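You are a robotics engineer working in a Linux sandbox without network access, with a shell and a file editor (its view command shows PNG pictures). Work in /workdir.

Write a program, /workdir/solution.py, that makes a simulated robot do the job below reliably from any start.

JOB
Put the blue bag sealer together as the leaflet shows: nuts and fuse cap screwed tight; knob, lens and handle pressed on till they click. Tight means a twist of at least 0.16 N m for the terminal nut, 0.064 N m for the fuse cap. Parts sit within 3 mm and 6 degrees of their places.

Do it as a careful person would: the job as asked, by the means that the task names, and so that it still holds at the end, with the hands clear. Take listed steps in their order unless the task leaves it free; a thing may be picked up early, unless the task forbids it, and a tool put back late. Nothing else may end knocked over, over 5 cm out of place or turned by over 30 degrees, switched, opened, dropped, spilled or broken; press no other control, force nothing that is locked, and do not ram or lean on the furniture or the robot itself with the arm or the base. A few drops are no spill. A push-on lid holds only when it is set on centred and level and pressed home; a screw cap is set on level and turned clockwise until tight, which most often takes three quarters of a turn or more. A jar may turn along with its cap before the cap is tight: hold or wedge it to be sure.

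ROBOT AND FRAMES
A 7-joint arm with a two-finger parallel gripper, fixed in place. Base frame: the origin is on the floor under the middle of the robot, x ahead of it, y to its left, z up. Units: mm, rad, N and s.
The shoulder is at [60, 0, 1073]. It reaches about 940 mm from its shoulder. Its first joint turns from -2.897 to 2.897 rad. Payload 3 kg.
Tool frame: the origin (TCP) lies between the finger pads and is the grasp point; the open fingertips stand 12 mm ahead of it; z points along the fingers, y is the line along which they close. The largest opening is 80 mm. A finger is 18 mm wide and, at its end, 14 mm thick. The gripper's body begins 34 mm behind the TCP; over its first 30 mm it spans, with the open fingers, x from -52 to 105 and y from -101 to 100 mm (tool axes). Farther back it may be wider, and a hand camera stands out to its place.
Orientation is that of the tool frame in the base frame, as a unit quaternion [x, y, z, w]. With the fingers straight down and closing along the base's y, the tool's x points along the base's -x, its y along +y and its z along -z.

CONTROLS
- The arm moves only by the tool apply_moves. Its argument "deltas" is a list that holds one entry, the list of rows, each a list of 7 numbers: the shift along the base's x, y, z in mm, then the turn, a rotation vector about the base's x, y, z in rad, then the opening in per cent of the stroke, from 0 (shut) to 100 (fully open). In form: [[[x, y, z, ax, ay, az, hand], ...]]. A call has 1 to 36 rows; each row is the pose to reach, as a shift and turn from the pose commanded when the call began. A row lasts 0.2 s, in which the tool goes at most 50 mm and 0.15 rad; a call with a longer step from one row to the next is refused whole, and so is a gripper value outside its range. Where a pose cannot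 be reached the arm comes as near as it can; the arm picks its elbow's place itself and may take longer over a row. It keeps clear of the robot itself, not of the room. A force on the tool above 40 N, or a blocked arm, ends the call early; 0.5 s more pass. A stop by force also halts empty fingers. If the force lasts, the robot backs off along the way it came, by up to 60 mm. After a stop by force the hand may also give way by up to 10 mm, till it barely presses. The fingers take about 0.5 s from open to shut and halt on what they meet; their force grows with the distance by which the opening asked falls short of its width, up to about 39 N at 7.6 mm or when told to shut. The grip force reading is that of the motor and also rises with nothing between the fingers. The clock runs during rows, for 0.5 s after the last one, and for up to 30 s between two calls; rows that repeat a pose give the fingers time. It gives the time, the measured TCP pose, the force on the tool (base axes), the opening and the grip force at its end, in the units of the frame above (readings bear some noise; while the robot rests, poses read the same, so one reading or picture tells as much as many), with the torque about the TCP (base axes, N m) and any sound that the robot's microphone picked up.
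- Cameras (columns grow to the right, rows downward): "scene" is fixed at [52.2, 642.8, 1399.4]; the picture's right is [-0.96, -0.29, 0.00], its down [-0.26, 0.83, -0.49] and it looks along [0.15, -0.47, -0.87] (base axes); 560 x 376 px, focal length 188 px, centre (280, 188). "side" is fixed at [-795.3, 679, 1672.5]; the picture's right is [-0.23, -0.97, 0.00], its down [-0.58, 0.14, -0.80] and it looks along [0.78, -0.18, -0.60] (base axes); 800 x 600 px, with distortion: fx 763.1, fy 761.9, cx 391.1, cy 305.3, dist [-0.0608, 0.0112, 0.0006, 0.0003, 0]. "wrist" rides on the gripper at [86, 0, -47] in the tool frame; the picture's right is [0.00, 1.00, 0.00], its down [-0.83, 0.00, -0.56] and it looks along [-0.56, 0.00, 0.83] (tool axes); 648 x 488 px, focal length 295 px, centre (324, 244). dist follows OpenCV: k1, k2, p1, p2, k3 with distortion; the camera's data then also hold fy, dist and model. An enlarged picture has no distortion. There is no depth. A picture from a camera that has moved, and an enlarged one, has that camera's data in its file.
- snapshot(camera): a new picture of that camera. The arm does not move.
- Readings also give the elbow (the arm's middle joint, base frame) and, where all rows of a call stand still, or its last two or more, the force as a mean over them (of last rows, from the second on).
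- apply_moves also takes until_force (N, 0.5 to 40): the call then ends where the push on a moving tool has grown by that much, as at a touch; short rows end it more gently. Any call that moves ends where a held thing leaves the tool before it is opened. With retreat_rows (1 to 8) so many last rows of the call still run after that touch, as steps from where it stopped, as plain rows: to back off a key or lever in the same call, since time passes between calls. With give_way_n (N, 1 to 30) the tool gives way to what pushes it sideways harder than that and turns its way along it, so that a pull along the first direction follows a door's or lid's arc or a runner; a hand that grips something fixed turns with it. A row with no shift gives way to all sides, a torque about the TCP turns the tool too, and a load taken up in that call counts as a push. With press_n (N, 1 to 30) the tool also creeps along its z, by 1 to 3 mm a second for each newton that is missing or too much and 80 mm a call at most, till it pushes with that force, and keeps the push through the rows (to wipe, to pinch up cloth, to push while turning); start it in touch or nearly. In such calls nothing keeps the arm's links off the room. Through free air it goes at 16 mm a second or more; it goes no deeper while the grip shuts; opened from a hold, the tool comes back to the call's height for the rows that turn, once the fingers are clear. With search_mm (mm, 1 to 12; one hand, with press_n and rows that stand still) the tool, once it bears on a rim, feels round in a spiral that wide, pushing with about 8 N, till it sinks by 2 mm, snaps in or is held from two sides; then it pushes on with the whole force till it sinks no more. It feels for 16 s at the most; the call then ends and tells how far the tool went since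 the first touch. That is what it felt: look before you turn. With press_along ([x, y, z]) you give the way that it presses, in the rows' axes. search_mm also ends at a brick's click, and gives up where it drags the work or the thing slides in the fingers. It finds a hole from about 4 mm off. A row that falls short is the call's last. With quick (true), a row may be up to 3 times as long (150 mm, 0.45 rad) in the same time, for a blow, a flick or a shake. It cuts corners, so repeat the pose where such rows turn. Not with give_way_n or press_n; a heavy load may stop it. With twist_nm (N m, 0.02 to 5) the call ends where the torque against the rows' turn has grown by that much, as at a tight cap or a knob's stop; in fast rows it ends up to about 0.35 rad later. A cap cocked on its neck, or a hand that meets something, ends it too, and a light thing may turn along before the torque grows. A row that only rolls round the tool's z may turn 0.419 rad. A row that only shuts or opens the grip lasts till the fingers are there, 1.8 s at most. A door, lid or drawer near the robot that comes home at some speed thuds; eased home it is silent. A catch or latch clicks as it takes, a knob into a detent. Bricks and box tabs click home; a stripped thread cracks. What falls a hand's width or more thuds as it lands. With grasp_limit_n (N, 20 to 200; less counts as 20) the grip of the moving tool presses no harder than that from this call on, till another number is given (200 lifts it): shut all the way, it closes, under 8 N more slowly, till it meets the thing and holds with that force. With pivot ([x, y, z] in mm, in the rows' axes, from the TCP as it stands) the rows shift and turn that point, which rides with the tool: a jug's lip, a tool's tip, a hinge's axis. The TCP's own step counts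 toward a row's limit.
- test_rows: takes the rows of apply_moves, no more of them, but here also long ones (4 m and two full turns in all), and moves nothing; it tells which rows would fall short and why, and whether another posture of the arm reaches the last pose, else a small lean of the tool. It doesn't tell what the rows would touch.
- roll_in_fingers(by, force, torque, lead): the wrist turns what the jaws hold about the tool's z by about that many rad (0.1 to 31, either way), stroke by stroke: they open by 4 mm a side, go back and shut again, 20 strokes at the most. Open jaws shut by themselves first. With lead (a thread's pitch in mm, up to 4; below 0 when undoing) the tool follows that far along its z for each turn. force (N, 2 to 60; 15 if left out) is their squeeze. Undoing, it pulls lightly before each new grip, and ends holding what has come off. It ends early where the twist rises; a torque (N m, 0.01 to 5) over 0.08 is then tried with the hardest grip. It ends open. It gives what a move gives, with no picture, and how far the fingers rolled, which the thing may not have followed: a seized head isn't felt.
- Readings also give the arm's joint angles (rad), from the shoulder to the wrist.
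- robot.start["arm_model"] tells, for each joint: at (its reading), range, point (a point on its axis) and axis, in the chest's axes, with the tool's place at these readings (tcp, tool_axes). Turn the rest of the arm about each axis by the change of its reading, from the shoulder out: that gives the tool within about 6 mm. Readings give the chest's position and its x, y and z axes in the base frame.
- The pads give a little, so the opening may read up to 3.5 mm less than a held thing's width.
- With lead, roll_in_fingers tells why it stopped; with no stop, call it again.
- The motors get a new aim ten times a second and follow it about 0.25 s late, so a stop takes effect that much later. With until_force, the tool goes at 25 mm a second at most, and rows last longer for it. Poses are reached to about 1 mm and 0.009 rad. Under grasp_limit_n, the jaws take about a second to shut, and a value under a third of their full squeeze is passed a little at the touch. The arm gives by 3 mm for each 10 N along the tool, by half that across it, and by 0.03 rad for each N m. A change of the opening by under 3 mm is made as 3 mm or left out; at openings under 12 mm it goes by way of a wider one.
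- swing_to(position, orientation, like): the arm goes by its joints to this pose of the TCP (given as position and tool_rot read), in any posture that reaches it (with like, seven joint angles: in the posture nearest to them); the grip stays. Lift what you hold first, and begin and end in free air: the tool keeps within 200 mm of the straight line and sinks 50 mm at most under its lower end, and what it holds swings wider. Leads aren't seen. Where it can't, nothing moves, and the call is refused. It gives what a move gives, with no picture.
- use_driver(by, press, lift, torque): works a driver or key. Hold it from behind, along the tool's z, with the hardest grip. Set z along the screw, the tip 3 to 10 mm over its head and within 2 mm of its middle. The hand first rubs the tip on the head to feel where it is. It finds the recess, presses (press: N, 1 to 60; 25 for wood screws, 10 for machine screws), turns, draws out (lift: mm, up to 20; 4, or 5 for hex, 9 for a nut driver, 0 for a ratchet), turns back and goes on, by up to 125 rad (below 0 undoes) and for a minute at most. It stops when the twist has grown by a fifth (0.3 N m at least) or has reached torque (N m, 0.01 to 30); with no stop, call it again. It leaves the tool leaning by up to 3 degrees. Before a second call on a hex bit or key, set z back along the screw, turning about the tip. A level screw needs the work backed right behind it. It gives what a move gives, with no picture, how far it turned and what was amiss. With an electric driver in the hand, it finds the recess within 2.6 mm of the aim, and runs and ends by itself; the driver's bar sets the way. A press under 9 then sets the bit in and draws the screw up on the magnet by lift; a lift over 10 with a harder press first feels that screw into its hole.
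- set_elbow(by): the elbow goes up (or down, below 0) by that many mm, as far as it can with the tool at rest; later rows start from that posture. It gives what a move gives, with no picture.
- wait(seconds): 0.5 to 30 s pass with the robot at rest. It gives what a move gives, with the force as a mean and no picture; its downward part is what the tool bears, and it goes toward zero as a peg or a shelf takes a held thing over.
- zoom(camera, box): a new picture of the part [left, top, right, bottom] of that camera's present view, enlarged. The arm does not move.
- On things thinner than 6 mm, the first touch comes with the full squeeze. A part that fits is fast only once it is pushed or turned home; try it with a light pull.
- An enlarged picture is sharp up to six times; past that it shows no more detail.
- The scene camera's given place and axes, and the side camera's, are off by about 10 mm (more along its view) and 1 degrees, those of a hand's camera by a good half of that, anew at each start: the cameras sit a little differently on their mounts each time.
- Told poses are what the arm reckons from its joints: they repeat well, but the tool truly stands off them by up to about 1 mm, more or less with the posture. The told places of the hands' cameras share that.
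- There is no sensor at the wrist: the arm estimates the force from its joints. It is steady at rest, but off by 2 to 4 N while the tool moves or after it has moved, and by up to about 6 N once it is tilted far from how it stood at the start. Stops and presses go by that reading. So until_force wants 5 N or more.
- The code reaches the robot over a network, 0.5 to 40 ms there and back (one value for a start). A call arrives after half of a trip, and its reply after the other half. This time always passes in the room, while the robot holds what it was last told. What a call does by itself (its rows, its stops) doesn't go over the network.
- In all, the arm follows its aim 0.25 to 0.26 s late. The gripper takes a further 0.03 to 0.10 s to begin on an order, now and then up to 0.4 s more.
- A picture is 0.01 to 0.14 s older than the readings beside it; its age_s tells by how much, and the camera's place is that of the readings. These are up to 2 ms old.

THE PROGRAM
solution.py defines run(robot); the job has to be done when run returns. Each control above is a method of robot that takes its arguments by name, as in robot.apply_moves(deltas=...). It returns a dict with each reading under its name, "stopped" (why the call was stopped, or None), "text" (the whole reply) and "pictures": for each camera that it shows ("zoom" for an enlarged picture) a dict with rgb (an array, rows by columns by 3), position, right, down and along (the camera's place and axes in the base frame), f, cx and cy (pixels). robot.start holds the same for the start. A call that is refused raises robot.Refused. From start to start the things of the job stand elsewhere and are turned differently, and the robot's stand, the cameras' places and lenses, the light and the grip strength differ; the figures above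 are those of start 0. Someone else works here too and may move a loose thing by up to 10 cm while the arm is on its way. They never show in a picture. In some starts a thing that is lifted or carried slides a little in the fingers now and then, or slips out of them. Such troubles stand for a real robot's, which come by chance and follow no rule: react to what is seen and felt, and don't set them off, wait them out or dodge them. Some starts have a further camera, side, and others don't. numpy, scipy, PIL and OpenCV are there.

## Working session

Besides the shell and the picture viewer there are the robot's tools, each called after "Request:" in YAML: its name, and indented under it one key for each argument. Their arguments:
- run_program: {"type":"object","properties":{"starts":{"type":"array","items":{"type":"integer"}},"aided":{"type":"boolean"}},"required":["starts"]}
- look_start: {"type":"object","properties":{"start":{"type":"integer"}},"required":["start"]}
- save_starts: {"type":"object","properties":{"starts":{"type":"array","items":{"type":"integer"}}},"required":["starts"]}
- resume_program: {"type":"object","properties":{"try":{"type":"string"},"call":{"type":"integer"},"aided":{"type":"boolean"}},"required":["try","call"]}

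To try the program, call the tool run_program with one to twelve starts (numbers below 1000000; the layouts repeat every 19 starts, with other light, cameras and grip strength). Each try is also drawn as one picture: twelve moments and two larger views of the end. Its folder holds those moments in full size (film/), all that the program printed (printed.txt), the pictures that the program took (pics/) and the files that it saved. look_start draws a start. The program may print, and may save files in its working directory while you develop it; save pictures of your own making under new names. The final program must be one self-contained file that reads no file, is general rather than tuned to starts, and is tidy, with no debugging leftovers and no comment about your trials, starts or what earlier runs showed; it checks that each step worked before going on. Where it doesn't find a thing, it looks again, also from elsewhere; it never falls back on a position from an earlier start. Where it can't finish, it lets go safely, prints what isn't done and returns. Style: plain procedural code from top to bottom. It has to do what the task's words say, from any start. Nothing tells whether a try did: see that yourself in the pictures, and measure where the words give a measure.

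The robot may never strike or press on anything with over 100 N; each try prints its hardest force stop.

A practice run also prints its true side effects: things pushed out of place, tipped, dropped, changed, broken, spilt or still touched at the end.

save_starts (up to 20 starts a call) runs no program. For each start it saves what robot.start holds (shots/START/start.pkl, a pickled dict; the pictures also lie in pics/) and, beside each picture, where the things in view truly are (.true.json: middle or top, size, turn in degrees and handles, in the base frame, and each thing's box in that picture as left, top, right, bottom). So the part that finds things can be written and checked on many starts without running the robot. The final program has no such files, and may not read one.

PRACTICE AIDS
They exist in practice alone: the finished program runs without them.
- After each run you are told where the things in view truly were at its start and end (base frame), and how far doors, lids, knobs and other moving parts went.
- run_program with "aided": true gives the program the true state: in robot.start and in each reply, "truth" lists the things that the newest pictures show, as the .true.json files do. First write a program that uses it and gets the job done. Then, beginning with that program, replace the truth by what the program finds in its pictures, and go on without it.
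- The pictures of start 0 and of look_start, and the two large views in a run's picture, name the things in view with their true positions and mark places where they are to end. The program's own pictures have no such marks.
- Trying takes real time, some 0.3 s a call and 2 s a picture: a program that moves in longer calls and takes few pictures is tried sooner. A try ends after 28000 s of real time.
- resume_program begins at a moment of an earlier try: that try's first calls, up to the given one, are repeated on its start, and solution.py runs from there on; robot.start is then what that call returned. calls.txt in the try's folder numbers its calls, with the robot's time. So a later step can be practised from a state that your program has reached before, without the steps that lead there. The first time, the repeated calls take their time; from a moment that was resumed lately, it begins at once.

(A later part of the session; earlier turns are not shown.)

Request:
run_program:
  starts: [157,158,159,160,161,162,163,164,165,166,167,168]
  aided: true

```text
start 157: the program ran to its end; ended at 1922 s after 771 calls; force stops 1, the hardest at 40 N; side effects: none; picture: runs/045_start157/film.png
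truly, at the start (base frame, mm): blue sealer case middle [506.0, 383.0, 757.0], turned -47.0 degrees; insulating bar middle [181.0, 513.0, 718.0], turned -45.0 degrees; heating element middle [211.0, 543.0, 715.0], turned -45.0 degrees; clamp rail middle [273.0, 605.0, 718.0], turned -45.0 degrees; clamp rail middle [301.0, 634.0, 718.0], turned -45.0 degrees; strip cover middle [242.0, 574.0, 719.0], turned -45.0 degrees; ceramic fuse middle [665.0, 30.0, 722.0], turned -50.0 degrees; blue pressure arm middle [397.0, 291.0, 724.0], turned -38.0 degrees; hinge pin middle [760.0, 111.0, 720.0], turned -50.0 degrees; terminal nut middle [593.0, 116.0, 712.0], turned -107.0 degrees; terminal nut middle [672.0, 131.0, 712.0], turned 161.0 degrees; fuse cap middle [687.0, 67.0, 719.0], turned 91.0 degrees; timer knob middle [748.0, 153.0, 714.0], turned -56.0 degrees; lamp lens middle [668.0, -10.0, 713.0], turned 88.0 degrees; arm handle middle [699.0, 194.0, 716.0], turned -50.0 degrees
truly, at the end (base frame, mm): blue sealer case middle [507.0, 384.0, 757.0], turned -48.0 degrees; insulating bar middle [540.0, 365.0, 766.0], turned -48.0 degrees; heating element middle [540.0, 365.0, 771.0], turned -48.0 degrees; clamp rail middle [524.0, 351.0, 766.0], turned -48.0 degrees; clamp rail middle [556.0, 380.0, 766.0], turned -47.0 degrees; strip cover middle [539.0, 365.0, 768.0], turned -48.0 degrees; blue pressure arm middle [517.0, 392.0, 795.0], turned -48.0 degrees; hinge pin middle [422.0, 492.0, 797.0], turned -48.0 degrees; terminal nut middle [614.0, 284.0, 778.0], turned -167.0 degrees; terminal nut middle [466.0, 447.0, 778.0], turned 102.0 degrees; fuse cap middle [440.0, 404.0, 784.0], turned 48.0 degrees; timer knob middle [504.0, 334.0, 773.0], turned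 -175.0 degrees; lamp lens middle [558.0, 274.0, 771.0], turned 56.0 degrees; arm handle middle [590.0, 310.0, 817.0], turned -49.0 degrees; bag sealer leaflet middle [806.0, 354.0, 841.0], turned -45.0 degrees; knob tray middle [680.0, 121.0, 712.0], turned -49.0 degrees

start 158: the program ran to its end; ended at 1162 s after 412 calls; force stops 0; side effects: basin was pushed out of place; picture: runs/045_start158/film.png
truly, at the start (base frame, mm): blue sealer case middle [436.0, 500.0, 757.0], turned -46.0 degrees; insulating bar middle [88.0, 685.0, 718.0], turned -43.0 degrees; heating element middle [117.0, 715.0, 715.0], turned -43.0 degrees; clamp rail middle [177.0, 779.0, 718.0], turned -43.0 degrees; clamp rail middle [204.0, 808.0, 718.0], turned -43.0 degrees; strip cover middle [147.0, 747.0, 719.0], turned -43.0 degrees; ceramic fuse middle [631.0, 162.0, 722.0], turned -39.0 degrees; blue pressure arm middle [370.0, 412.0, 724.0], turned -43.0 degrees; hinge pin middle [709.0, 259.0, 720.0], turned -39.0 degrees; terminal nut middle [677.0, 192.0, 712.0], turned 92.0 degrees; terminal nut middle [520.0, 176.0, 708.0], turned -96.0 degrees; fuse cap middle [570.0, 286.0, 719.0], turned -39.0 degrees; timer knob middle [617.0, 248.0, 714.0], turned -39.0 degrees; lamp lens middle [660.0, 155.0, 713.0], turned 37.0 degrees; arm handle middle [651.0, 314.0, 716.0], turned 103.0 degrees
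truly, at the end (base frame, mm): blue sealer case middle [435.0, 499.0, 757.0], turned -46.0 degrees; insulating bar middle [468.0, 482.0, 766.0], turned -46.0 degrees; heating element middle [468.0, 482.0, 771.0], turned -46.0 degrees; clamp rail middle [177.0, 779.0, 718.0], turned -43.0 degrees; clamp rail middle [204.0, 808.0, 718.0], turned -43.0 degrees; strip cover middle [147.0, 747.0, 719.0], turned -43.0 degrees; ceramic fuse middle [631.0, 162.0, 722.0], turned -39.0 degrees; blue pressure arm middle [370.0, 411.0, 724.0], turned -43.0 degrees; hinge pin middle [709.0, 259.0, 720.0], turned -39.0 degrees; terminal nut middle [392.0, 562.0, 778.0], turned -12.0 degrees; terminal nut middle [372.0, 446.0, 713.0], turned 116.0 degrees; fuse cap middle [570.0, 286.0, 719.0], turned -39.0 degrees; timer knob middle [617.0, 248.0, 714.0], turned -39.0 degrees; lamp lens middle [660.0, 155.0, 713.0], turned 37.0 degrees; arm handle middle [651.0, 314.0, 716.0], turned 103.0 degrees; strip tray middle [145.0, 746.0, 708.0], turned -43.0 degrees

start 159: the program ran to its end; ended at 1995 s after 827 calls; force stops 0; side effects: none; picture: runs/045_start159/film.png
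truly, at the start (base frame, mm): blue sealer case middle [455.0, 535.0, 757.0], turned -45.0 degrees; insulating bar middle [82.0, 671.0, 718.0], turned -49.0 degrees; heating element middle [114.0, 699.0, 715.0], turned -49.0 degrees; clamp rail middle [180.0, 757.0, 718.0], turned -49.0 degrees; clamp rail middle [210.0, 783.0, 718.0], turned -49.0 degrees; strip cover middle [147.0, 728.0, 719.0], turned -49.0 degrees; ceramic fuse middle [645.0, 138.0, 722.0], turned -43.0 degrees; blue pressure arm middle [388.0, 401.0, 724.0], turned -36.0 degrees; hinge pin middle [730.0, 229.0, 720.0], turned -43.0 degrees; terminal nut middle [550.0, 219.0, 712.0], turned -43.0 degrees; terminal nut middle [585.0, 165.0, 712.0], turned -179.0 degrees; fuse cap middle [593.0, 265.0, 719.0], turned -43.0 degrees; timer knob middle [637.0, 225.0, 714.0], turned -43.0 degrees; lamp lens middle [603.0, 351.0, 709.0], turned 157.0 degrees; arm handle middle [660.0, 304.0, 716.0], turned -43.0 degrees; knob tray middle [649.0, 230.0, 712.0], turned -43.0 degrees
truly, at the end (base frame, mm): blue sealer case middle [456.0, 534.0, 757.0], turned -45.0 degrees; insulating bar middle [489.0, 518.0, 766.0], turned -45.0 degrees; heating element middle [489.0, 518.0, 771.0], turned -45.0 degrees; clamp rail middle [474.0, 502.0, 766.0], turned -45.0 degrees; clamp rail middle [505.0, 533.0, 766.0], turned -45.0 degrees; strip cover middle [490.0, 517.0, 768.0], turned -45.0 degrees; blue pressure arm middle [465.0, 543.0, 795.0], turned -45.0 degrees; hinge pin middle [366.0, 638.0, 797.0], turned 135.0 degrees; terminal nut middle [566.0, 439.0, 778.0], turned -99.0 degrees; terminal nut middle [411.0, 596.0, 778.0], turned 139.0 degrees; fuse cap middle [388.0, 551.0, 784.0], turned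 -127.0 degrees; timer knob middle [455.0, 484.0, 773.0], turned -72.0 degrees; lamp lens middle [511.0, 427.0, 771.0], turned 68.0 degrees; arm handle middle [542.0, 465.0, 817.0], turned -45.0 degrees; bag sealer leaflet middle [743.0, 495.0, 841.0], turned -43.0 degrees; broken biscuit middle [507.0, 779.0, 944.0], turned -45.0 degrees

start 160: the program ran to its end; ended at 1525 s after 582 calls; force stops 0; side effects: none; picture: runs/045_start160/film.png
truly, at the start (base frame, mm): blue sealer case middle [440.0, 516.0, 757.0], turned -43.0 degrees; insulating bar middle [106.0, 653.0, 718.0], turned -40.0 degrees; heating element middle [133.0, 685.0, 715.0], turned -40.0 degrees; clamp rail middle [190.0, 752.0, 718.0], turned -40.0 degrees; clamp rail middle [216.0, 783.0, 718.0], turned -40.0 degrees; strip cover middle [161.0, 719.0, 719.0], turned -40.0 degrees; ceramic fuse middle [612.0, 173.0, 722.0], turned -45.0 degrees; blue pressure arm middle [369.0, 407.0, 724.0], turned -38.0 degrees; hinge pin middle [700.0, 261.0, 720.0], turned -45.0 degrees; terminal nut middle [509.0, 193.0, 708.0], turned 33.0 degrees; terminal nut middle [573.0, 182.0, 712.0], turned 22.0 degrees; fuse cap middle [530.0, 236.0, 719.0], turned -37.0 degrees; timer knob middle [607.0, 260.0, 714.0], turned -45.0 degrees; lamp lens middle [622.0, 106.0, 709.0], turned 126.0 degrees; arm handle middle [633.0, 339.0, 716.0], turned -45.0 degrees; knob tray middle [619.0, 265.0, 712.0], turned -45.0 degrees
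truly, at the end (base frame, mm): blue sealer case middle [439.0, 516.0, 757.0], turned -43.0 degrees; insulating bar middle [472.0, 501.0, 766.0], turned -43.0 degrees; heating element middle [473.0, 501.0, 771.0], turned -43.0 degrees; clamp rail middle [458.0, 485.0, 766.0], turned 137.0 degrees; clamp rail middle [488.0, 516.0, 766.0], turned -43.0 degrees; strip cover middle [473.0, 501.0, 768.0], turned -43.0 degrees; ceramic fuse middle [370.0, 530.0, 778.0], turned -74.0 degrees; blue pressure arm middle [369.0, 407.0, 724.0], turned -38.0 degrees; hinge pin middle [700.0, 261.0, 720.0], turned -45.0 degrees; terminal nut middle [553.0, 426.0, 778.0], turned 2.0 degrees; terminal nut middle [392.0, 576.0, 778.0], turned 9.0 degrees; fuse cap middle [424.0, 429.0, 715.0], turned -57.0 degrees; timer knob middle [440.0, 466.0, 773.0], turned -75.0 degrees; lamp lens middle [499.0, 411.0, 771.0], turned 24.0 degrees; arm handle middle [633.0, 339.0, 716.0], turned -45.0 degrees; knob tray middle [618.0, 265.0, 712.0], turned -45.0 degrees
TROUBLE the fuse cap is not in sight

start 161: the program ran to its end; ended at 1795 s after 737 calls; force stops 0; side effects: none; picture: runs/045_start161/film.png
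truly, at the start (base frame, mm): blue sealer case middle [485.0, 487.0, 757.0], turned -44.0 degrees; insulating bar middle [124.0, 639.0, 718.0], turned -47.0 degrees; heating element middle [155.0, 667.0, 715.0], turned -47.0 degrees; clamp rail middle [220.0, 727.0, 718.0], turned -47.0 degrees; clamp rail middle [250.0, 754.0, 718.0], turned -47.0 degrees; strip cover middle [188.0, 697.0, 719.0], turned -47.0 degrees; ceramic fuse middle [647.0, 138.0, 722.0], turned -45.0 degrees; blue pressure arm middle [381.0, 401.0, 724.0], turned -56.0 degrees; hinge pin middle [735.0, 226.0, 720.0], turned -45.0 degrees; terminal nut middle [568.0, 244.0, 712.0], turned -148.0 degrees; terminal nut middle [598.0, 180.0, 712.0], turned -45.0 degrees; fuse cap middle [550.0, 195.0, 719.0], turned -151.0 degrees; timer knob middle [642.0, 225.0, 714.0], turned -45.0 degrees; lamp lens middle [699.0, 112.0, 709.0], turned -174.0 degrees; arm handle middle [671.0, 316.0, 716.0], turned -14.0 degrees; knob tray middle [654.0, 230.0, 712.0], turned -45.0 degrees
truly, at the end (base frame, mm): blue sealer case middle [485.0, 486.0, 757.0], turned -44.0 degrees; insulating bar middle [519.0, 470.0, 766.0], turned -44.0 degrees; heating element middle [518.0, 471.0, 771.0], turned -44.0 degrees; clamp rail middle [503.0, 454.0, 766.0], turned -44.0 degrees; clamp rail middle [533.0, 486.0, 766.0], turned -45.0 degrees; strip cover middle [518.0, 470.0, 768.0], turned -44.0 degrees; ceramic fuse middle [417.0, 503.0, 778.0], turned -63.0 degrees; blue pressure arm middle [493.0, 495.0, 795.0], turned -44.0 degrees; hinge pin middle [412.0, 402.0, 708.0], turned -66.0 degrees; terminal nut middle [439.0, 547.0, 778.0], turned 158.0 degrees; terminal nut middle [597.0, 394.0, 778.0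], turned -131.0 degrees; fuse cap middle [417.0, 502.0, 784.0], turned -152.0 degrees; timer knob middle [485.0, 436.0, 773.0], turned -76.0 degrees; lamp lens middle [542.0, 380.0, 771.0], turned -76.0 degrees; arm handle middle [672.0, 315.0, 716.0], turned -14.0 degrees; knob tray middle [656.0, 230.0, 712.0], turned -45.0 degrees

start 162: the program ran to its end; ended at 1739 s after 704 calls; force stops 2, the hardest at 40 N; side effects: sealer grip is still touched; picture: runs/045_start162/film.png
truly, at the start (base frame, mm): blue sealer case middle [412.0, 410.0, 757.0], turned -45.0 degrees; insulating bar middle [85.0, 552.0, 718.0], turned -45.0 degrees; heating element middle [115.0, 582.0, 715.0], turned -45.0 degrees; clamp rail middle [177.0, 644.0, 718.0], turned -45.0 degrees; clamp rail middle [206.0, 673.0, 718.0], turned -45.0 degrees; strip cover middle [146.0, 613.0, 719.0], turned -45.0 degrees; ceramic fuse middle [569.0, 61.0, 722.0], turned -46.0 degrees; blue pressure arm middle [297.0, 313.0, 724.0], turned 119.0 degrees; hinge pin middle [659.0, 147.0, 720.0], turned -46.0 degrees; terminal nut middle [407.0, 149.0, 708.0], turned -76.0 degrees; terminal nut middle [482.0, 133.0, 712.0], turned 110.0 degrees; fuse cap middle [525.0, 70.0, 719.0], turned 9.0 degrees; timer knob middle [535.0, 152.0, 714.0], turned 132.0 degrees; lamp lens middle [590.0, 130.0, 713.0], turned 72.0 degrees; arm handle middle [593.0, 226.0, 716.0], turned -46.0 degrees; knob tray middle [578.0, 153.0, 712.0], turned -46.0 degrees
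truly, at the end (base frame, mm): blue sealer case middle [411.0, 412.0, 757.0], turned -44.0 degrees; insulating bar middle [445.0, 396.0, 766.0], turned -43.0 degrees; heating element middle [444.0, 396.0, 771.0], turned -44.0 degrees; clamp rail middle [430.0, 380.0, 766.0], turned -44.0 degrees; clamp rail middle [460.0, 411.0, 766.0], turned -44.0 degrees; strip cover middle [444.0, 397.0, 768.0], turned -43.0 degrees; ceramic fuse middle [438.0, 274.0, 705.0], turned 48.0 degrees; blue pressure arm middle [420.0, 421.0, 795.0], turned -44.0 degrees; hinge pin middle [318.0, 514.0, 797.0], turned -45.0 degrees; terminal nut middle [525.0, 320.0, 778.0], turned -62.0 degrees; terminal nut middle [365.0, 472.0, 778.0], turned 50.0 degrees; fuse cap middle [523.0, 71.0, 719.0], turned 9.0 degrees; timer knob middle [412.0, 361.0, 773.0], turned 99.0 degrees; lamp lens middle [470.0, 306.0, 771.0], turned 58.0 degrees; arm handle middle [499.0, 344.0, 829.0], turned 137.0 degrees; bag sealer leaflet middle [700.0, 389.0, 841.0], turned -45.0 degrees
TROUBLE the fuse does not sit right

start 163: the program ran to its end; ended at 1948 s after 802 calls; force stops 0; side effects: none; picture: runs/045_start163/film.png
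truly, at the start (base frame, mm): blue sealer case middle [389.0, 399.0, 757.0], turned -41.0 degrees; insulating bar middle [65.0, 555.0, 718.0], turned -38.0 degrees; heating element middle [91.0, 588.0, 715.0], turned -38.0 degrees; clamp rail middle [145.0, 657.0, 718.0], turned -38.0 degrees; clamp rail middle [170.0, 688.0, 718.0], turned -38.0 degrees; strip cover middle [118.0, 622.0, 719.0], turned -38.0 degrees; ceramic fuse middle [559.0, 67.0, 722.0], turned -44.0 degrees; blue pressure arm middle [319.0, 302.0, 724.0], turned -42.0 degrees; hinge pin middle [647.0, 155.0, 720.0], turned -44.0 degrees; terminal nut middle [535.0, 203.0, 712.0], turned -83.0 degrees; terminal nut middle [509.0, 109.0, 712.0], turned -44.0 degrees; fuse cap middle [552.0, 127.0, 719.0], turned 29.0 degrees; timer knob middle [573.0, 169.0, 714.0], turned -125.0 degrees; lamp lens middle [621.0, 88.0, 713.0], turned -67.0 degrees; arm handle middle [579.0, 232.0, 716.0], turned -44.0 degrees; serving spoon middle [519.0, 663.0, 982.0], turned 86.0 degrees
truly, at the end (base frame, mm): blue sealer case middle [387.0, 400.0, 757.0], turned -42.0 degrees; insulating bar middle [420.0, 386.0, 766.0], turned -42.0 degrees; heating element middle [421.0, 386.0, 771.0], turned -42.0 degrees; clamp rail middle [436.0, 402.0, 766.0], turned -42.0 degrees; clamp rail middle [406.0, 369.0, 766.0], turned -42.0 degrees; strip cover middle [421.0, 386.0, 768.0], turned -42.0 degrees; ceramic fuse middle [319.0, 413.0, 778.0], turned -73.0 degrees; blue pressure arm middle [395.0, 409.0, 795.0], turned -42.0 degrees; hinge pin middle [290.0, 499.0, 797.0], turned 138.0 degrees; terminal nut middle [504.0, 312.0, 778.0], turned -141.0 degrees; terminal nut middle [339.0, 459.0, 778.0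], turned -86.0 degrees; fuse cap middle [319.0, 413.0, 784.0], turned 10.0 degrees; timer knob middle [390.0, 350.0, 773.0], turned -157.0 degrees; lamp lens middle [449.0, 296.0, 771.0], turned -169.0 degrees; arm handle middle [528.0, 179.0, 716.0], turned -33.0 degrees; knob tray middle [566.0, 159.0, 712.0], turned -44.0 degrees

start 164: the program ran to its end; ended at 3219 s after 405 calls; force stops 0; side effects: none; picture: runs/045_start164/film.png
truly, at the start (base frame, mm): blue sealer case middle [483.0, 497.0, 757.0], turned -48.0 degrees; insulating bar middle [132.0, 641.0, 718.0], turned -47.0 degrees; heating element middle [162.0, 669.0, 715.0], turned -47.0 degrees; clamp rail middle [227.0, 729.0, 718.0], turned -47.0 degrees; clamp rail middle [256.0, 756.0, 718.0], turned -47.0 degrees; strip cover middle [194.0, 699.0, 719.0], turned -47.0 degrees; ceramic fuse middle [654.0, 127.0, 722.0], turned -47.0 degrees; blue pressure arm middle [416.0, 407.0, 724.0], turned 137.0 degrees; hinge pin middle [746.0, 211.0, 720.0], turned -47.0 degrees; terminal nut middle [675.0, 214.0, 712.0], turned 4.0 degrees; terminal nut middle [593.0, 222.0, 712.0], turned -37.0 degrees; fuse cap middle [709.0, 137.0, 719.0], turned 141.0 degrees; timer knob middle [602.0, 281.0, 714.0], turned 78.0 degrees; lamp lens middle [674.0, 100.0, 713.0], turned 122.0 degrees; arm handle middle [682.0, 291.0, 716.0], turned -47.0 degrees; knob tray middle [665.0, 218.0, 712.0], turned -47.0 degrees
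truly, at the end (base frame, mm): blue sealer case middle [483.0, 496.0, 757.0], turned -48.0 degrees; insulating bar middle [515.0, 478.0, 767.0], turned -48.0 degrees; heating element middle [515.0, 478.0, 771.0], turned -48.0 degrees; clamp rail middle [227.0, 729.0, 718.0], turned -47.0 degrees; clamp rail middle [256.0, 756.0, 718.0], turned -47.0 degrees; strip cover middle [194.0, 699.0, 719.0], turned -47.0 degrees; ceramic fuse middle [654.0, 127.0, 722.0], turned -47.0 degrees; blue pressure arm middle [415.0, 406.0, 724.0], turned 136.0 degrees; hinge pin middle [746.0, 211.0, 720.0], turned -47.0 degrees; terminal nut middle [675.0, 214.0, 712.0], turned 4.0 degrees; terminal nut middle [441.0, 560.0, 778.0], turned -157.0 degrees; fuse cap middle [709.0, 137.0, 719.0], turned 141.0 degrees; timer knob middle [602.0, 281.0, 714.0], turned 78.0 degrees; lamp lens middle [674.0, 100.0, 713.0], turned 122.0 degrees; arm handle middle [682.0, 291.0, 716.0], turned -47.0 degrees; taped biscuit carton middle [598.0, 754.0, 822.0], turned -43.0 degrees

start 165: the program ran to its end; ended at 1645 s after 635 calls; force stops 0; side effects: none; picture: runs/045_start165/film.png
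truly, at the start (base frame, mm): blue sealer case middle [417.0, 418.0, 757.0], turned -43.0 degrees; insulating bar middle [70.0, 543.0, 718.0], turned -48.0 degrees; heating element middle [102.0, 571.0, 715.0], turned -48.0 degrees; clamp rail middle [167.0, 630.0, 718.0], turned -48.0 degrees; clamp rail middle [197.0, 656.0, 718.0], turned -48.0 degrees; strip cover middle [135.0, 600.0, 719.0], turned -48.0 degrees; ceramic fuse middle [579.0, 50.0, 722.0], turned -50.0 degrees; blue pressure arm middle [347.0, 319.0, 724.0], turned 126.0 degrees; hinge pin middle [674.0, 130.0, 720.0], turned -50.0 degrees; terminal nut middle [494.0, 142.0, 712.0], turned -50.0 degrees; terminal nut middle [513.0, 104.0, 712.0], turned 91.0 degrees; fuse cap middle [562.0, 166.0, 719.0], turned -20.0 degrees; timer knob middle [605.0, 129.0, 714.0], turned -74.0 degrees; lamp lens middle [627.0, 68.0, 713.0], turned -135.0 degrees; arm handle middle [614.0, 213.0, 716.0], turned -50.0 degrees; strip tray middle [133.0, 599.0, 708.0], turned -48.0 degrees
truly, at the end (base frame, mm): blue sealer case middle [417.0, 417.0, 757.0], turned -43.0 degrees; insulating bar middle [451.0, 402.0, 766.0], turned -43.0 degrees; heating element middle [450.0, 401.0, 771.0], turned -44.0 degrees; clamp rail middle [436.0, 385.0, 766.0], turned -43.0 degrees; clamp rail middle [465.0, 417.0, 766.0], turned 136.0 degrees; strip cover middle [451.0, 402.0, 768.0], turned -43.0 degrees; ceramic fuse middle [348.0, 432.0, 778.0], turned -73.0 degrees; blue pressure arm middle [347.0, 319.0, 724.0], turned 126.0 degrees; hinge pin middle [674.0, 130.0, 720.0], turned -50.0 degrees; terminal nut middle [370.0, 477.0, 778.0], turned -107.0 degrees; terminal nut middle [530.0, 326.0, 778.0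], turned 51.0 degrees; fuse cap middle [399.0, 315.0, 713.0], turned 147.0 degrees; timer knob middle [605.0, 129.0, 714.0], turned -74.0 degrees; lamp lens middle [627.0, 68.0, 713.0], turned -135.0 degrees; arm handle middle [614.0, 213.0, 716.0], turned -50.0 degrees; icing crumb middle [475.0, 678.0, 943.0], turned -42.0 degrees

start 166: the program ran to its end; ended at 1982 s after 772 calls; force stops 1, the hardest at 40 N; side effects: none; picture: runs/045_start166/film.png
truly, at the start (base frame, mm): blue sealer case middle [499.0, 491.0, 757.0], turned -46.0 degrees; insulating bar middle [142.0, 664.0, 718.0], turned -45.0 degrees; heating element middle [172.0, 694.0, 715.0], turned -45.0 degrees; clamp rail middle [234.0, 756.0, 718.0], turned -45.0 degrees; clamp rail middle [263.0, 784.0, 718.0], turned -45.0 degrees; strip cover middle [203.0, 725.0, 719.0], turned -45.0 degrees; ceramic fuse middle [705.0, 162.0, 722.0], turned -42.0 degrees; blue pressure arm middle [398.0, 423.0, 724.0], turned -39.0 degrees; hinge pin middle [788.0, 255.0, 720.0], turned -42.0 degrees; terminal nut middle [588.0, 233.0, 712.0], turned 63.0 degrees; terminal nut middle [711.0, 252.0, 712.0], turned -96.0 degrees; fuse cap middle [620.0, 263.0, 719.0], turned 22.0 degrees; timer knob middle [659.0, 300.0, 714.0], turned -27.0 degrees; lamp lens middle [658.0, 160.0, 713.0], turned 11.0 degrees; arm handle middle [717.0, 328.0, 716.0], turned -42.0 degrees; knob tray middle [707.0, 254.0, 712.0], turned -42.0 degrees
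truly, at the end (base frame, mm): blue sealer case middle [494.0, 490.0, 757.0], turned -46.0 degrees; insulating bar middle [527.0, 474.0, 766.0], turned -46.0 degrees; heating element middle [527.0, 473.0, 771.0], turned -46.0 degrees; clamp rail middle [511.0, 458.0, 766.0], turned -46.0 degrees; clamp rail middle [542.0, 489.0, 766.0], turned -46.0 degrees; strip cover middle [527.0, 473.0, 768.0], turned -46.0 degrees; blue pressure arm middle [503.0, 499.0, 795.0], turned -46.0 degrees; hinge pin middle [594.0, 293.0, 717.0], turned -161.0 degrees; terminal nut middle [604.0, 395.0, 778.0], turned 13.0 degrees; terminal nut middle [450.0, 553.0, 778.0], turned -159.0 degrees; fuse cap middle [426.0, 508.0, 784.0], turned -38.0 degrees; timer knob middle [493.0, 440.0, 773.0], turned 103.0 degrees; lamp lens middle [548.0, 383.0, 771.0], turned -26.0 degrees; arm handle middle [717.0, 328.0, 716.0], turned -42.0 degrees; strip tray middle [202.0, 723.0, 708.0], turned -45.0 degrees; crumpled film bag middle [364.0, 955.0, 710.0], its own corners [[373.0, 888.0, 710.0], [427.0, 932.0, 711.0], [358.0, 1017.0, 709.0], [304.0, 973.0, 709.0]], 100% lying open

start 167: the program ran to its end; ended at 1592 s after 620 calls; force stops 0; side effects: none; picture: runs/045_start167/film.png
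truly, at the start (base frame, mm): blue sealer case middle [393.0, 467.0, 757.0], turned -51.0 degrees; insulating bar middle [61.0, 637.0, 718.0], turned -48.0 degrees; heating element middle [93.0, 665.0, 715.0], turned -48.0 degrees; clamp rail middle [159.0, 723.0, 718.0], turned -48.0 degrees; clamp rail middle [189.0, 750.0, 718.0], turned -48.0 degrees; strip cover middle [126.0, 694.0, 719.0], turned -48.0 degrees; blue pressure arm middle [278.0, 401.0, 724.0], turned -41.0 degrees; hinge pin middle [686.0, 211.0, 720.0], turned -37.0 degrees; terminal nut middle [529.0, 245.0, 712.0], turned 105.0 degrees; terminal nut middle [649.0, 161.0, 712.0], turned 136.0 degrees; fuse cap middle [600.0, 333.0, 719.0], turned 48.0 degrees; timer knob middle [570.0, 191.0, 714.0], turned 141.0 degrees; lamp lens middle [601.0, 143.0, 713.0], turned 61.0 degrees; arm handle middle [638.0, 253.0, 716.0], turned -41.0 degrees; strip tray middle [124.0, 693.0, 708.0], turned -48.0 degrees; icing crumb middle [451.0, 747.0, 943.0], turned -45.0 degrees
truly, at the end (base frame, mm): blue sealer case middle [392.0, 466.0, 757.0], turned -51.0 degrees; insulating bar middle [423.0, 447.0, 766.0], turned -51.0 degrees; heating element middle [423.0, 447.0, 771.0], turned -51.0 degrees; clamp rail middle [407.0, 433.0, 766.0], turned -51.0 degrees; clamp rail middle [439.0, 461.0, 766.0], turned -50.0 degrees; strip cover middle [423.0, 447.0, 768.0], turned -51.0 degrees; blue pressure arm middle [261.0, 388.0, 726.0], turned -27.0 degrees; hinge pin middle [686.0, 211.0, 720.0], turned -37.0 degrees; terminal nut middle [493.0, 362.0, 778.0], turned 40.0 degrees; terminal nut middle [354.0, 532.0, 778.0], turned 78.0 degrees; fuse cap middle [326.0, 490.0, 784.0], turned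 -72.0 degrees; timer knob middle [386.0, 416.0, 773.0], turned 138.0 degrees; lamp lens middle [437.0, 355.0, 771.0], turned 32.0 degrees; arm handle middle [638.0, 253.0, 716.0], turned -41.0 degrees; knob tray middle [605.0, 204.0, 712.0], turned -37.0 degrees; ring biscuit middle [787.0, -27.0, 727.0], turned -95.0 degrees

start 168: the program ran to its end; ended at 1640 s after 692 calls; force stops 0; side effects: none; picture: runs/045_start168/film.png
truly, at the start (base frame, mm): blue sealer case middle [736.0, 37.0, 757.0], turned -91.0 degrees; insulating bar middle [589.0, 419.0, 718.0], turned -97.0 degrees; heating element middle [630.0, 413.0, 715.0], turned -97.0 degrees; clamp rail middle [718.0, 403.0, 718.0], turned -97.0 degrees; clamp rail middle [757.0, 398.0, 718.0], turned -97.0 degrees; strip cover middle [674.0, 408.0, 719.0], turned -97.0 degrees; ceramic fuse middle [608.0, -339.0, 722.0], turned -87.0 degrees; blue pressure arm middle [589.0, 73.0, 724.0], turned -92.0 degrees; hinge pin middle [733.0, -333.0, 720.0], turned -87.0 degrees; terminal nut middle [649.0, -291.0, 712.0], turned 20.0 degrees; terminal nut middle [623.0, -159.0, 708.0], turned -157.0 degrees; fuse cap middle [673.0, -230.0, 719.0], turned 6.0 degrees; timer knob middle [745.0, -290.0, 714.0], turned -177.0 degrees; lamp lens middle [579.0, -299.0, 713.0], turned 123.0 degrees; arm handle middle [735.0, -230.0, 716.0], turned -87.0 degrees
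truly, at the end (base frame, mm): blue sealer case middle [735.0, 36.0, 757.0], turned -92.0 degrees; insulating bar middle [746.0, 1.0, 766.0], turned -92.0 degrees; heating element middle [746.0, 1.0, 771.0], turned -92.0 degrees; clamp rail middle [724.0, 2.0, 766.0], turned -92.0 degrees; clamp rail middle [767.0, 1.0, 766.0], turned -91.0 degrees; strip cover middle [745.0, 1.0, 768.0], turned -92.0 degrees; ceramic fuse middle [701.0, 97.0, 778.0], turned -105.0 degrees; blue pressure arm middle [747.0, 35.0, 795.0], turned -92.0 degrees; hinge pin middle [749.0, 173.0, 797.0], turned -92.0 degrees; terminal nut middle [749.0, 111.0, 778.0], turned -43.0 degrees; terminal nut middle [742.0, -109.0, 778.0], turned 137.0 degrees; fuse cap middle [701.0, 97.0, 784.0], turned -46.0 degrees; timer knob middle [698.0, 2.0, 773.0], turned 134.0 degrees; lamp lens middle [695.0, -78.0, 771.0], turned 118.0 degrees; arm handle middle [744.0, -75.0, 817.0], turned -93.0 degrees; bag sealer leaflet middle [937.0, -179.0, 841.0], turned -91.0 degrees
```

```bash
cd /workdir; ./py drops.py 045 330
```

```text
===== 045_start157
  heating elemen | g+ DROP@-12.4 -13.7 146.5 found [-62 -19 59] [ -1 0 -3129] (T [-63 -18 60] yaw 1 tilt 0 [60 61]) g+ down0.02 g+ on+ I+
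  fuse cap | g+ DROP@-19.4 -40.3 119.2 found [ -8 -41 59] [0 0 0] (T [ -9 -41 72] yaw 111 tilt 0 [60 87]) g+ on+ I+
  timer knob | g+ DROP@172.9 -9.9 108.1 found [190 -6 0] [0 0 0] (T [189 -6 8] yaw -38 tilt 0 [ 0 17]) g+ on+ I+ g+
  pressure arm | g+ DROP@4.6 -114.6 74.4 found [ -7 -132 -0] [ 0 -1 135] (T [ -9 -132 21] yaw 8 tilt 0 [ 0 45]) g+ down0.01 g+ on+ I+
  hinge pin | g+ DROP@239.7 -44. 74.4 found [212 67 25] [ 3 -422 3113] (T [256 -95 9] yaw -3 tilt 85 [-3 23]) gone g- found [258 -67 11] [ 3 -133 3137] (T [256 -95 9] yaw -3 tilt 85 [-3 23]) shove+ g- g+ on+ I+
  handle | g+ DROP@219.7 13.9 85.9 found [238 14 7 ] [ 179 -139 3127] (T [237 12 18] yaw 0 tilt 8 [ 4 34]) g+ down0.00 g+ on+
===== 045_start158
  insulating bar | g+ DROP@-72.6 -33.7 142.2 found [-131 -39 66] [-282 -79 3114] (T [-133 -39 69] yaw -1 tilt 10 [44 96]) g+ on+ I+
  terminal nut b | g+ DROP@18.9 -36.2 99.7 found [ -3 -74 9] [ 1011 -1323 1010] (T [388 -37 9] yaw 138 tilt 0 [ 4 17]) (T [ -6 -83 10] yaw 162 tilt 90 [-3 25]) gone g- found [ -4 -89 10 ] [-1358 -944 -1537] (T [388 -37 9] yaw 138 tilt 0 [ 4 17]) (T [ -5 -83 10] yaw 162 tilt 90 [-3 25]) gone g- found [ -4 -89 10] [-1377 -956 -1526] (T [388 -37 9] y
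  terminal nut a | found [ -7 -87 9] [-1351 -969 -1507] (T [-75 12 75] yaw 34 tilt 0 [69 82]) (T [ -6 -82 10] yaw 162 tilt 90 [-3 25]) gone g- found [ -3 -73 10] [ 996 -1331 996] (T [-75 12 75] yaw 34 tilt 0 [69 82]) (T [ -5 -82 10] yaw 162 tilt 90 [-3 25]) gone g- found [ -4 -88 10] [-1380 -953 -1531] (T [-75 12 75] yaw 34 tilt 0 [69 82]) (T [ -5
===== 045_start159
  insulating bar | g+ DROP@-266.2 -140.1 56.9 found [-317 -148 12 ] [ -7 0 3084] (T [-317 -147 15] yaw -3 tilt 0 [12 21]) g+ on+ I+
  heating elemen | g+ DROP@-114.1 -50. 114.7 found [-155 -65 9] [ 118 -20 3088] (T [-155 -65 9] yaw -3 tilt 4 [ 0 19]) g+ on+ I+
  front clamp ra | g+ SLIP found [-352 -35 10] [ 1 1 -64] (T [-352 -35 15] yaw -4 tilt 0 [12 21]) (T [35 33 63] yaw 0 tilt 0 [60 69]) g+ on+ I+
  fuse | g+ DROP@263.5 -111. 71.8 found [ 255 -136 7] [-1904 -549 -1904] (T [ 269 -128 6] yaw -58 tilt 90 [ 3 12]) shove+ g- shove+ g- shove+ g- shove+ g- shove+ g- shove+ g- gone g- found [ 277 -140 6 ] [-1906 -546 -1906] (T [ 292 -132 6] yaw 121 tilt 90 [ 3 11]) g+ down0.01 g+ on+ I+
  fuse cap | g+ DROP@-19. -42.5 118.8 found [ -8 -44 83] [-3141 0 0] (T [ -7 -45 72] yaw -23 tilt 0 [60 87]) g+ down1.66 found [ 323 -149 14] [-1549 -947 -1549] (T [ 330 -138 15 ] yaw -26 tilt 89 [-1 31]) g+ down0.32 found [ 348 -137 3] [0 0 0] (T [ 349 -137 17 ] yaw -51 tilt 0 [ 4 31]) g+ on+ I+
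  hinge pin | g+ DROP@142.5 -67.6 137.2 found [ 150 -127 7] [ -3 -138 3100] (T [ 149 -154 5] yaw -3 tilt 85 [-6 18]) g+ on+ I+
===== 045_start160
  insulating bar | g+ SLIP found [-238 -84 12] [ 1 -4 90] (T [-237 -84 16] yaw 6 tilt 0 [13 21]) g+ on+ I+
  heating elemen | g+ DROP@-267.7 -72.4 84.6 found [-302 -75 12] [ 0 -4 40] (T [-302 -75 12] yaw 3 tilt 0 [12 14]) g+ on+ I+
  front clamp ra | g+ DROP@-172. 0.2 149.7 found [-245 -1 11] [101 -5 170] (T [-245 -2 16] yaw 10 tilt 1 [12 22]) (T [36 33 63] yaw 0 tilt 0 [60 69]) g+ on+ I+
  fuse cap | g+ DROP@32.8 -67.5 99.3 **se cap is not in sight
  lamp lens | g+ DROP@152. -57.4 92.1 found [166 -61 0 ] [0 0 0] (T [166 -61 6] yaw 95 tilt 0 [ 0 15]) g+ on+ I+ g+
  pressure arm | g- **timeError('dev guard') **untimeError: dev guard
===== 045_start161
  insulating bar | g+ DROP@-168.2 -76.6 100.5 found [-212 -78 11] [ 63 96 127] (T [-210 -79 15] yaw 7 tilt 6 [ 0 32]) g+ on+ I+
  terminal nut b | g+ DROP@152.7 -85.7 84.2 found [158 -88 -0] [0 0 0] (T [158 -89 5] yaw -116 tilt 0 [ 0 13]) (T [ 294 -145 9] yaw -2 tilt 0 [ 4 17]) g+ on+ I- g+ I+
  fuse | g+ DROP@87.1 -72.3 81.5 found [109 -77 0] [0 0 0] (T [109 -76 15] yaw -19 tilt 0 [ 0 32]) g+ on+ I+
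  timer knob | g+ DROP@249.3 -72.5 38.6 found [271 -75 4] [0 0 0] (T [271 -76 12] yaw -2 tilt 0 [ 4 21]) g+ on+
  lamp lens | g+ DROP@181.4 -58.2 87.7 found [194 -54 8] [ 30 -1571 27] (T [186 -54 7] yaw -88 tilt 90 [-2 18]) g+ down0.72 found [ 320 -134 2] [0 0 0] (T [ 320 -134 10] yaw 14 tilt 0 [ 4 19]) g+ on+
  pressure arm | g+ down0.00 g+ DROP@20.3 -95.3 100.3 found [ 0 -102 0] [1 0 9] (T [ 0 -101 21] yaw 0 tilt 0 [ 0 45]) g+ down0.03 g+ on+ I+
  hinge pin | g+ DROP@1.1 -71.7 132.9 **timeError('dev guard') **untimeError: dev guard
===== 045_start162
  heating elemen | g+ DROP@-164.2 -50.8 114.9 found [-210 -89 13] [ 0 -10 55] (T [-210 -89 13 ] yaw 3 tilt 1 [12 15]) g+ on+ I+
  fuse | g+ DROP@120.8 -78. 77.2 found [ 99 -75 2] [-2198 -50 -2198] (T [115 -74 3 ] yaw 93 tilt 90 [0 7]) shove- g- shove- g- shove- g- shove- g- shove- g- g- found [130 -80 2] [ 13 -1571 13] (T [114 -80 2] yaw 92 tilt 90 [0 7]) shove- g- shove- g- g- **use does not sit right
  timer knob | g+ DROP@212.5 -85.3 38.7 found [234 -92 4 ] [0 0 0] (T [235 -91 11] yaw 172 tilt 0 [ 4 21]) g+ on+
  pressure arm | g+ DROP@-3.9 -97.6 141.2 found [ -33 -110 0] [23 -5 11] (T [ -33 -111 22] yaw 1 tilt 0 [ 0 45]) g+ on+ I+
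  hinge pin | g+ DROP@184. -63.5 93.7 found [226 -53 13] [-63 -4 175] (T [220 -25 10] yaw 64 tilt 85 [-2 22]) g+ on+ I+
  handle | g+ DROP@129.3 9.3 146.4 I- gone g- found [ 79 -32 74] [14 9 -3] (T [241 0 13] yaw 181 tilt 180 [ 4 23]) gone g- found [239 -2 16] [ -215 14 -3087] (T [241 0 14] yaw 181 tilt 180 [ 4 23]) g+ **timeError('dev guard') **untimeError: dev guard
===== 045_start163
  insulating bar | g+ DROP@-136.6 -44.7 132. found [-181 -71 21] [ -127 -2192 -2190] (T [-180 -67 22] yaw -2 tilt 90 [ 0 43]) g+ down0.97 found [-346 -88 12 ] [ 0 1 64] (T [-346 -87 16] yaw 3 tilt 0 [12 20]) g+ on+ I+
  heating elemen | g+ DROP@-224.9 -38.6 96.2 found [-275 -43 32] [ 21 -250 41] (T [-274 -42 33 ] yaw 2 tilt 14 [ 4 62]) g+ on+ I+
  fuse cap | g+ DROP@53.5 -55. 106.9 found [ 87 -53 12] [ 1137 -1253 1135] (T [ 86 -66 11] yaw -5 tilt 89 [-1 23]) g+ down0.31 found [ 281 -124 4] [0 0 0] (T [ 282 -123 16] yaw 81 tilt 0 [ 4 31]) g+ on+ I+
  lamp lens | g+ DROP@144.8 -41.9 95.9 I- found [163 -45 60] [0 0 0] (T [163 -44 66] yaw -100 tilt 0 [60 75]) g+ on+
  pressure arm | g+ down0.01 g+ DROP@19.6 -121.7 74.5 found [ -0 -134 0] [ 2 0 -16] (T [ 0 -133 22] yaw -1 tilt 0 [ 0 45]) g+ down0.01 g+ on+ I+
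  hinge pin | g+ DROP@-103. -80.3 132.6 found [-161 -60 58] [25 2 1] (T [ -78 -125 6] yaw -1 tilt 85 [-7 19]) shove- g- found [ -78 -100 8] [ -5 113 -3089] (T [ -77 -127 5] yaw 0 tilt 85 [-7 19]) g+ on+ I+
  handle | g+ DROP@214.5 4.7 92.7 found [222 9 24] [-3078 -157 168] (T [222 9 18] yaw 6 tilt 8 [ 4 34]) gone g- found [251 -71 4] [ -1 1 -2994] (T [252 -71 13] yaw 9 tilt 0 [ 4 23]) g- **timeError('dev guard') **untimeError: dev guard
===== 045_start164
  terminal nut b | g+ DROP@124. -51.6 96.6 found [167 -65 -2] [0 0 0] (T [339 -45 9] yaw 52 tilt 0 [ 4 17]) (T [167 -66 5] yaw 74 tilt 180 [ 0 13]) shove- g+ on+ I+ g+ I- g+ I- g+ I+ g+ I- g+ I- g+ I- g+ **timeError('dev guard') **untimeError: dev guard
===== 045_start165
  heating elemen | g+ DROP@-69.3 -30.1 145.7 found [-116 -35 68] [-278 -76 3089] (T [-116 -35 70] yaw -3 tilt 10 [48 92]) g+ on+ I+
  back clamp rai | g+ DROP@-176. 25.1 222.3 found [-259 59 9] [ 0 52 246] (T [-327 -15 16 ] yaw -5 tilt 0 [12 21]) (T [-259 59 16] yaw 14 tilt 9 [ 6 25]) g+ on+ I+
  front clamp ra | g+ DROP@-233.4 -16.7 112.2 found [-267 -15 11] [ -17 0 3070] (T [-267 -15 16] yaw -4 tilt 1 [11 22]) (T [35 34 64] yaw 180 tilt 0 [60 69]) g+ on+ I+
  fuse cap | g+ DROP@7.8 -45. 105.3 found [ 61 -99 12] [-1006 -1326 -1007] (T [ 57 -85 11] yaw 190 tilt 89 [-4 26]) gone g- found [-189 26 60] [2216 -13 2216] (T [ 57 -85 11] yaw 190 tilt 89 [-4 26]) gone g- found [-206 66 21] [ 1178 -1229 1179] (T [ 57 -85 11] yaw 190 tilt 89 [-4 26]) gone g- found [-252 40 27] [-1286 -1158 -1287] (T [ 57 -
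===== 045_start166
  heating elemen | g+ DROP@-241.6 -67.6 97.3 found [-289 -74 12] [ -15 0 3142] (T [-289 -74 13] yaw 0 tilt 1 [11 15]) g+ on+ I+
  back clamp rai | g+ DROP@-55.6 34.6 223.1 found [-137 93 3] [ -7 445 -3073] (T [-372 -5 15] yaw 1 tilt 0 [12 21]) (T [-138 94 6] yaw 2 tilt 150 [ 0 14]) g- shove- g+ on+ I+
  fuse | g+ DROP@277.7 -67.1 73.7 found [ 273 -100 7] [-1895 -560 -1894] (T [287 -91 6] yaw 120 tilt 90 [ 4 11]) g+ down0.01 g+ on+ I+
  timer knob | g+ DROP@207. -18.8 81.9 found [240 -51 16] [-1771 -715 -1770] (T [246 -45 15] yaw 134 tilt 89 [-1 34]) g+ down0.37 found [347 -13 3] [0 0 0] (T [347 -13 11] yaw 164 tilt 0 [ 4 21]) g+ on+
  pressure arm | g+ down0.02 g+ DROP@22.4 -137.9 74.3 found [ 3 -155 -0] [ 1 -1 -18] (T [ 4 -155 21] yaw -1 tilt 0 [ 0 45]) g+ on+ I+
  hinge pin | g+ DROP@148.1 -27.9 136.4 found [189 -48 8] [ 79 -163 -2238] (T [210 -65 14] yaw -115 tilt 102 [-4 33]) shove- g- shove- g- shove- g- g- **timeError('dev guard') **untimeError: dev guard
===== 045_start167
  terminal nut a | gone g- found [314 -75 3] [0 0 0] (T [314 -75 10 ] yaw 155 tilt 0 [ 4 17]) (T [-74 12 76 ] yaw 129 tilt 0 [69 82]) g+ DROP@264.6 -51.2 47.1 found [283 -59 3] [0 0 0] (T [283 -58 10 ] yaw 149 tilt 0 [ 4 17]) (T [-74 12 76 ] yaw 129 tilt 0 [69 82]) g+ on+ I+
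  fuse | g+ DROP@116.6 -43.3 111.8 found [140 -44 60] [0 0 0] (T [141 -44 75] yaw -3 tilt 0 [60 92]) g+ on+ I+
  fuse cap | g+ DROP@172. 52.5 93.2 found [192 59 1 ] [0 0 0] (T [192 60 13 ] yaw 98 tilt 0 [ 0 27]) g+ on+ I+ g+ I+
  timer knob | g+ DROP@163. -36.5 93.5 found [199 -36 16] [-3142 0 0] (T [200 -36 8 ] yaw 19 tilt 180 [ 0 17]) g+ down1.66 found [332 -31 15] [-2083 -274 -2084] (T [341 -30 16 ] yaw 113 tilt 87 [ 0 32]) g+ down0.09 g+ on+
  pressure arm | gone g- **timeError('dev guard') **untimeError: dev guard
===== 045_start168
  insulating bar | g+ DROP@-22.5 -24.4 154.1 found [-83 -13 60] [ 0 0 311] (T [-83 -12 64] yaw 18 tilt 0 [60 68]) g+ on+ I+
  strip cover | g+ DROP@-283. -63.3 56.1 found [-336 -65 10] [ 0 0 -79] (T [-336 -65 17 ] yaw -4 tilt 0 [12 22]) g+ on+ I+
  fuse cap | g+ DROP@186. -49. 93.7 found [175 -57 26] [3142 0 0] (T [175 -56 13] yaw 97 tilt 180 [ 0 27]) g+ down1.66 found [ 300 -112 14] [-2168 -108 -2168] (T [ 313 -110 15] yaw 95 tilt 89 [-1 31]) g+ down0.09 g+ on+ I+
  timer knob | g+ DROP@226.1 0.4 54.7 found [240 0 24] [0 0 0] (T [240 2 33] yaw 256 tilt 0 [23 40]) g+ on+
  handle | g+ DROP@216.8 9.9 67.9 found [227 11 9] [ 14 121 65] (T [228 11 20] yaw 4 tilt 9 [ 4 35]) g+ on+
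```

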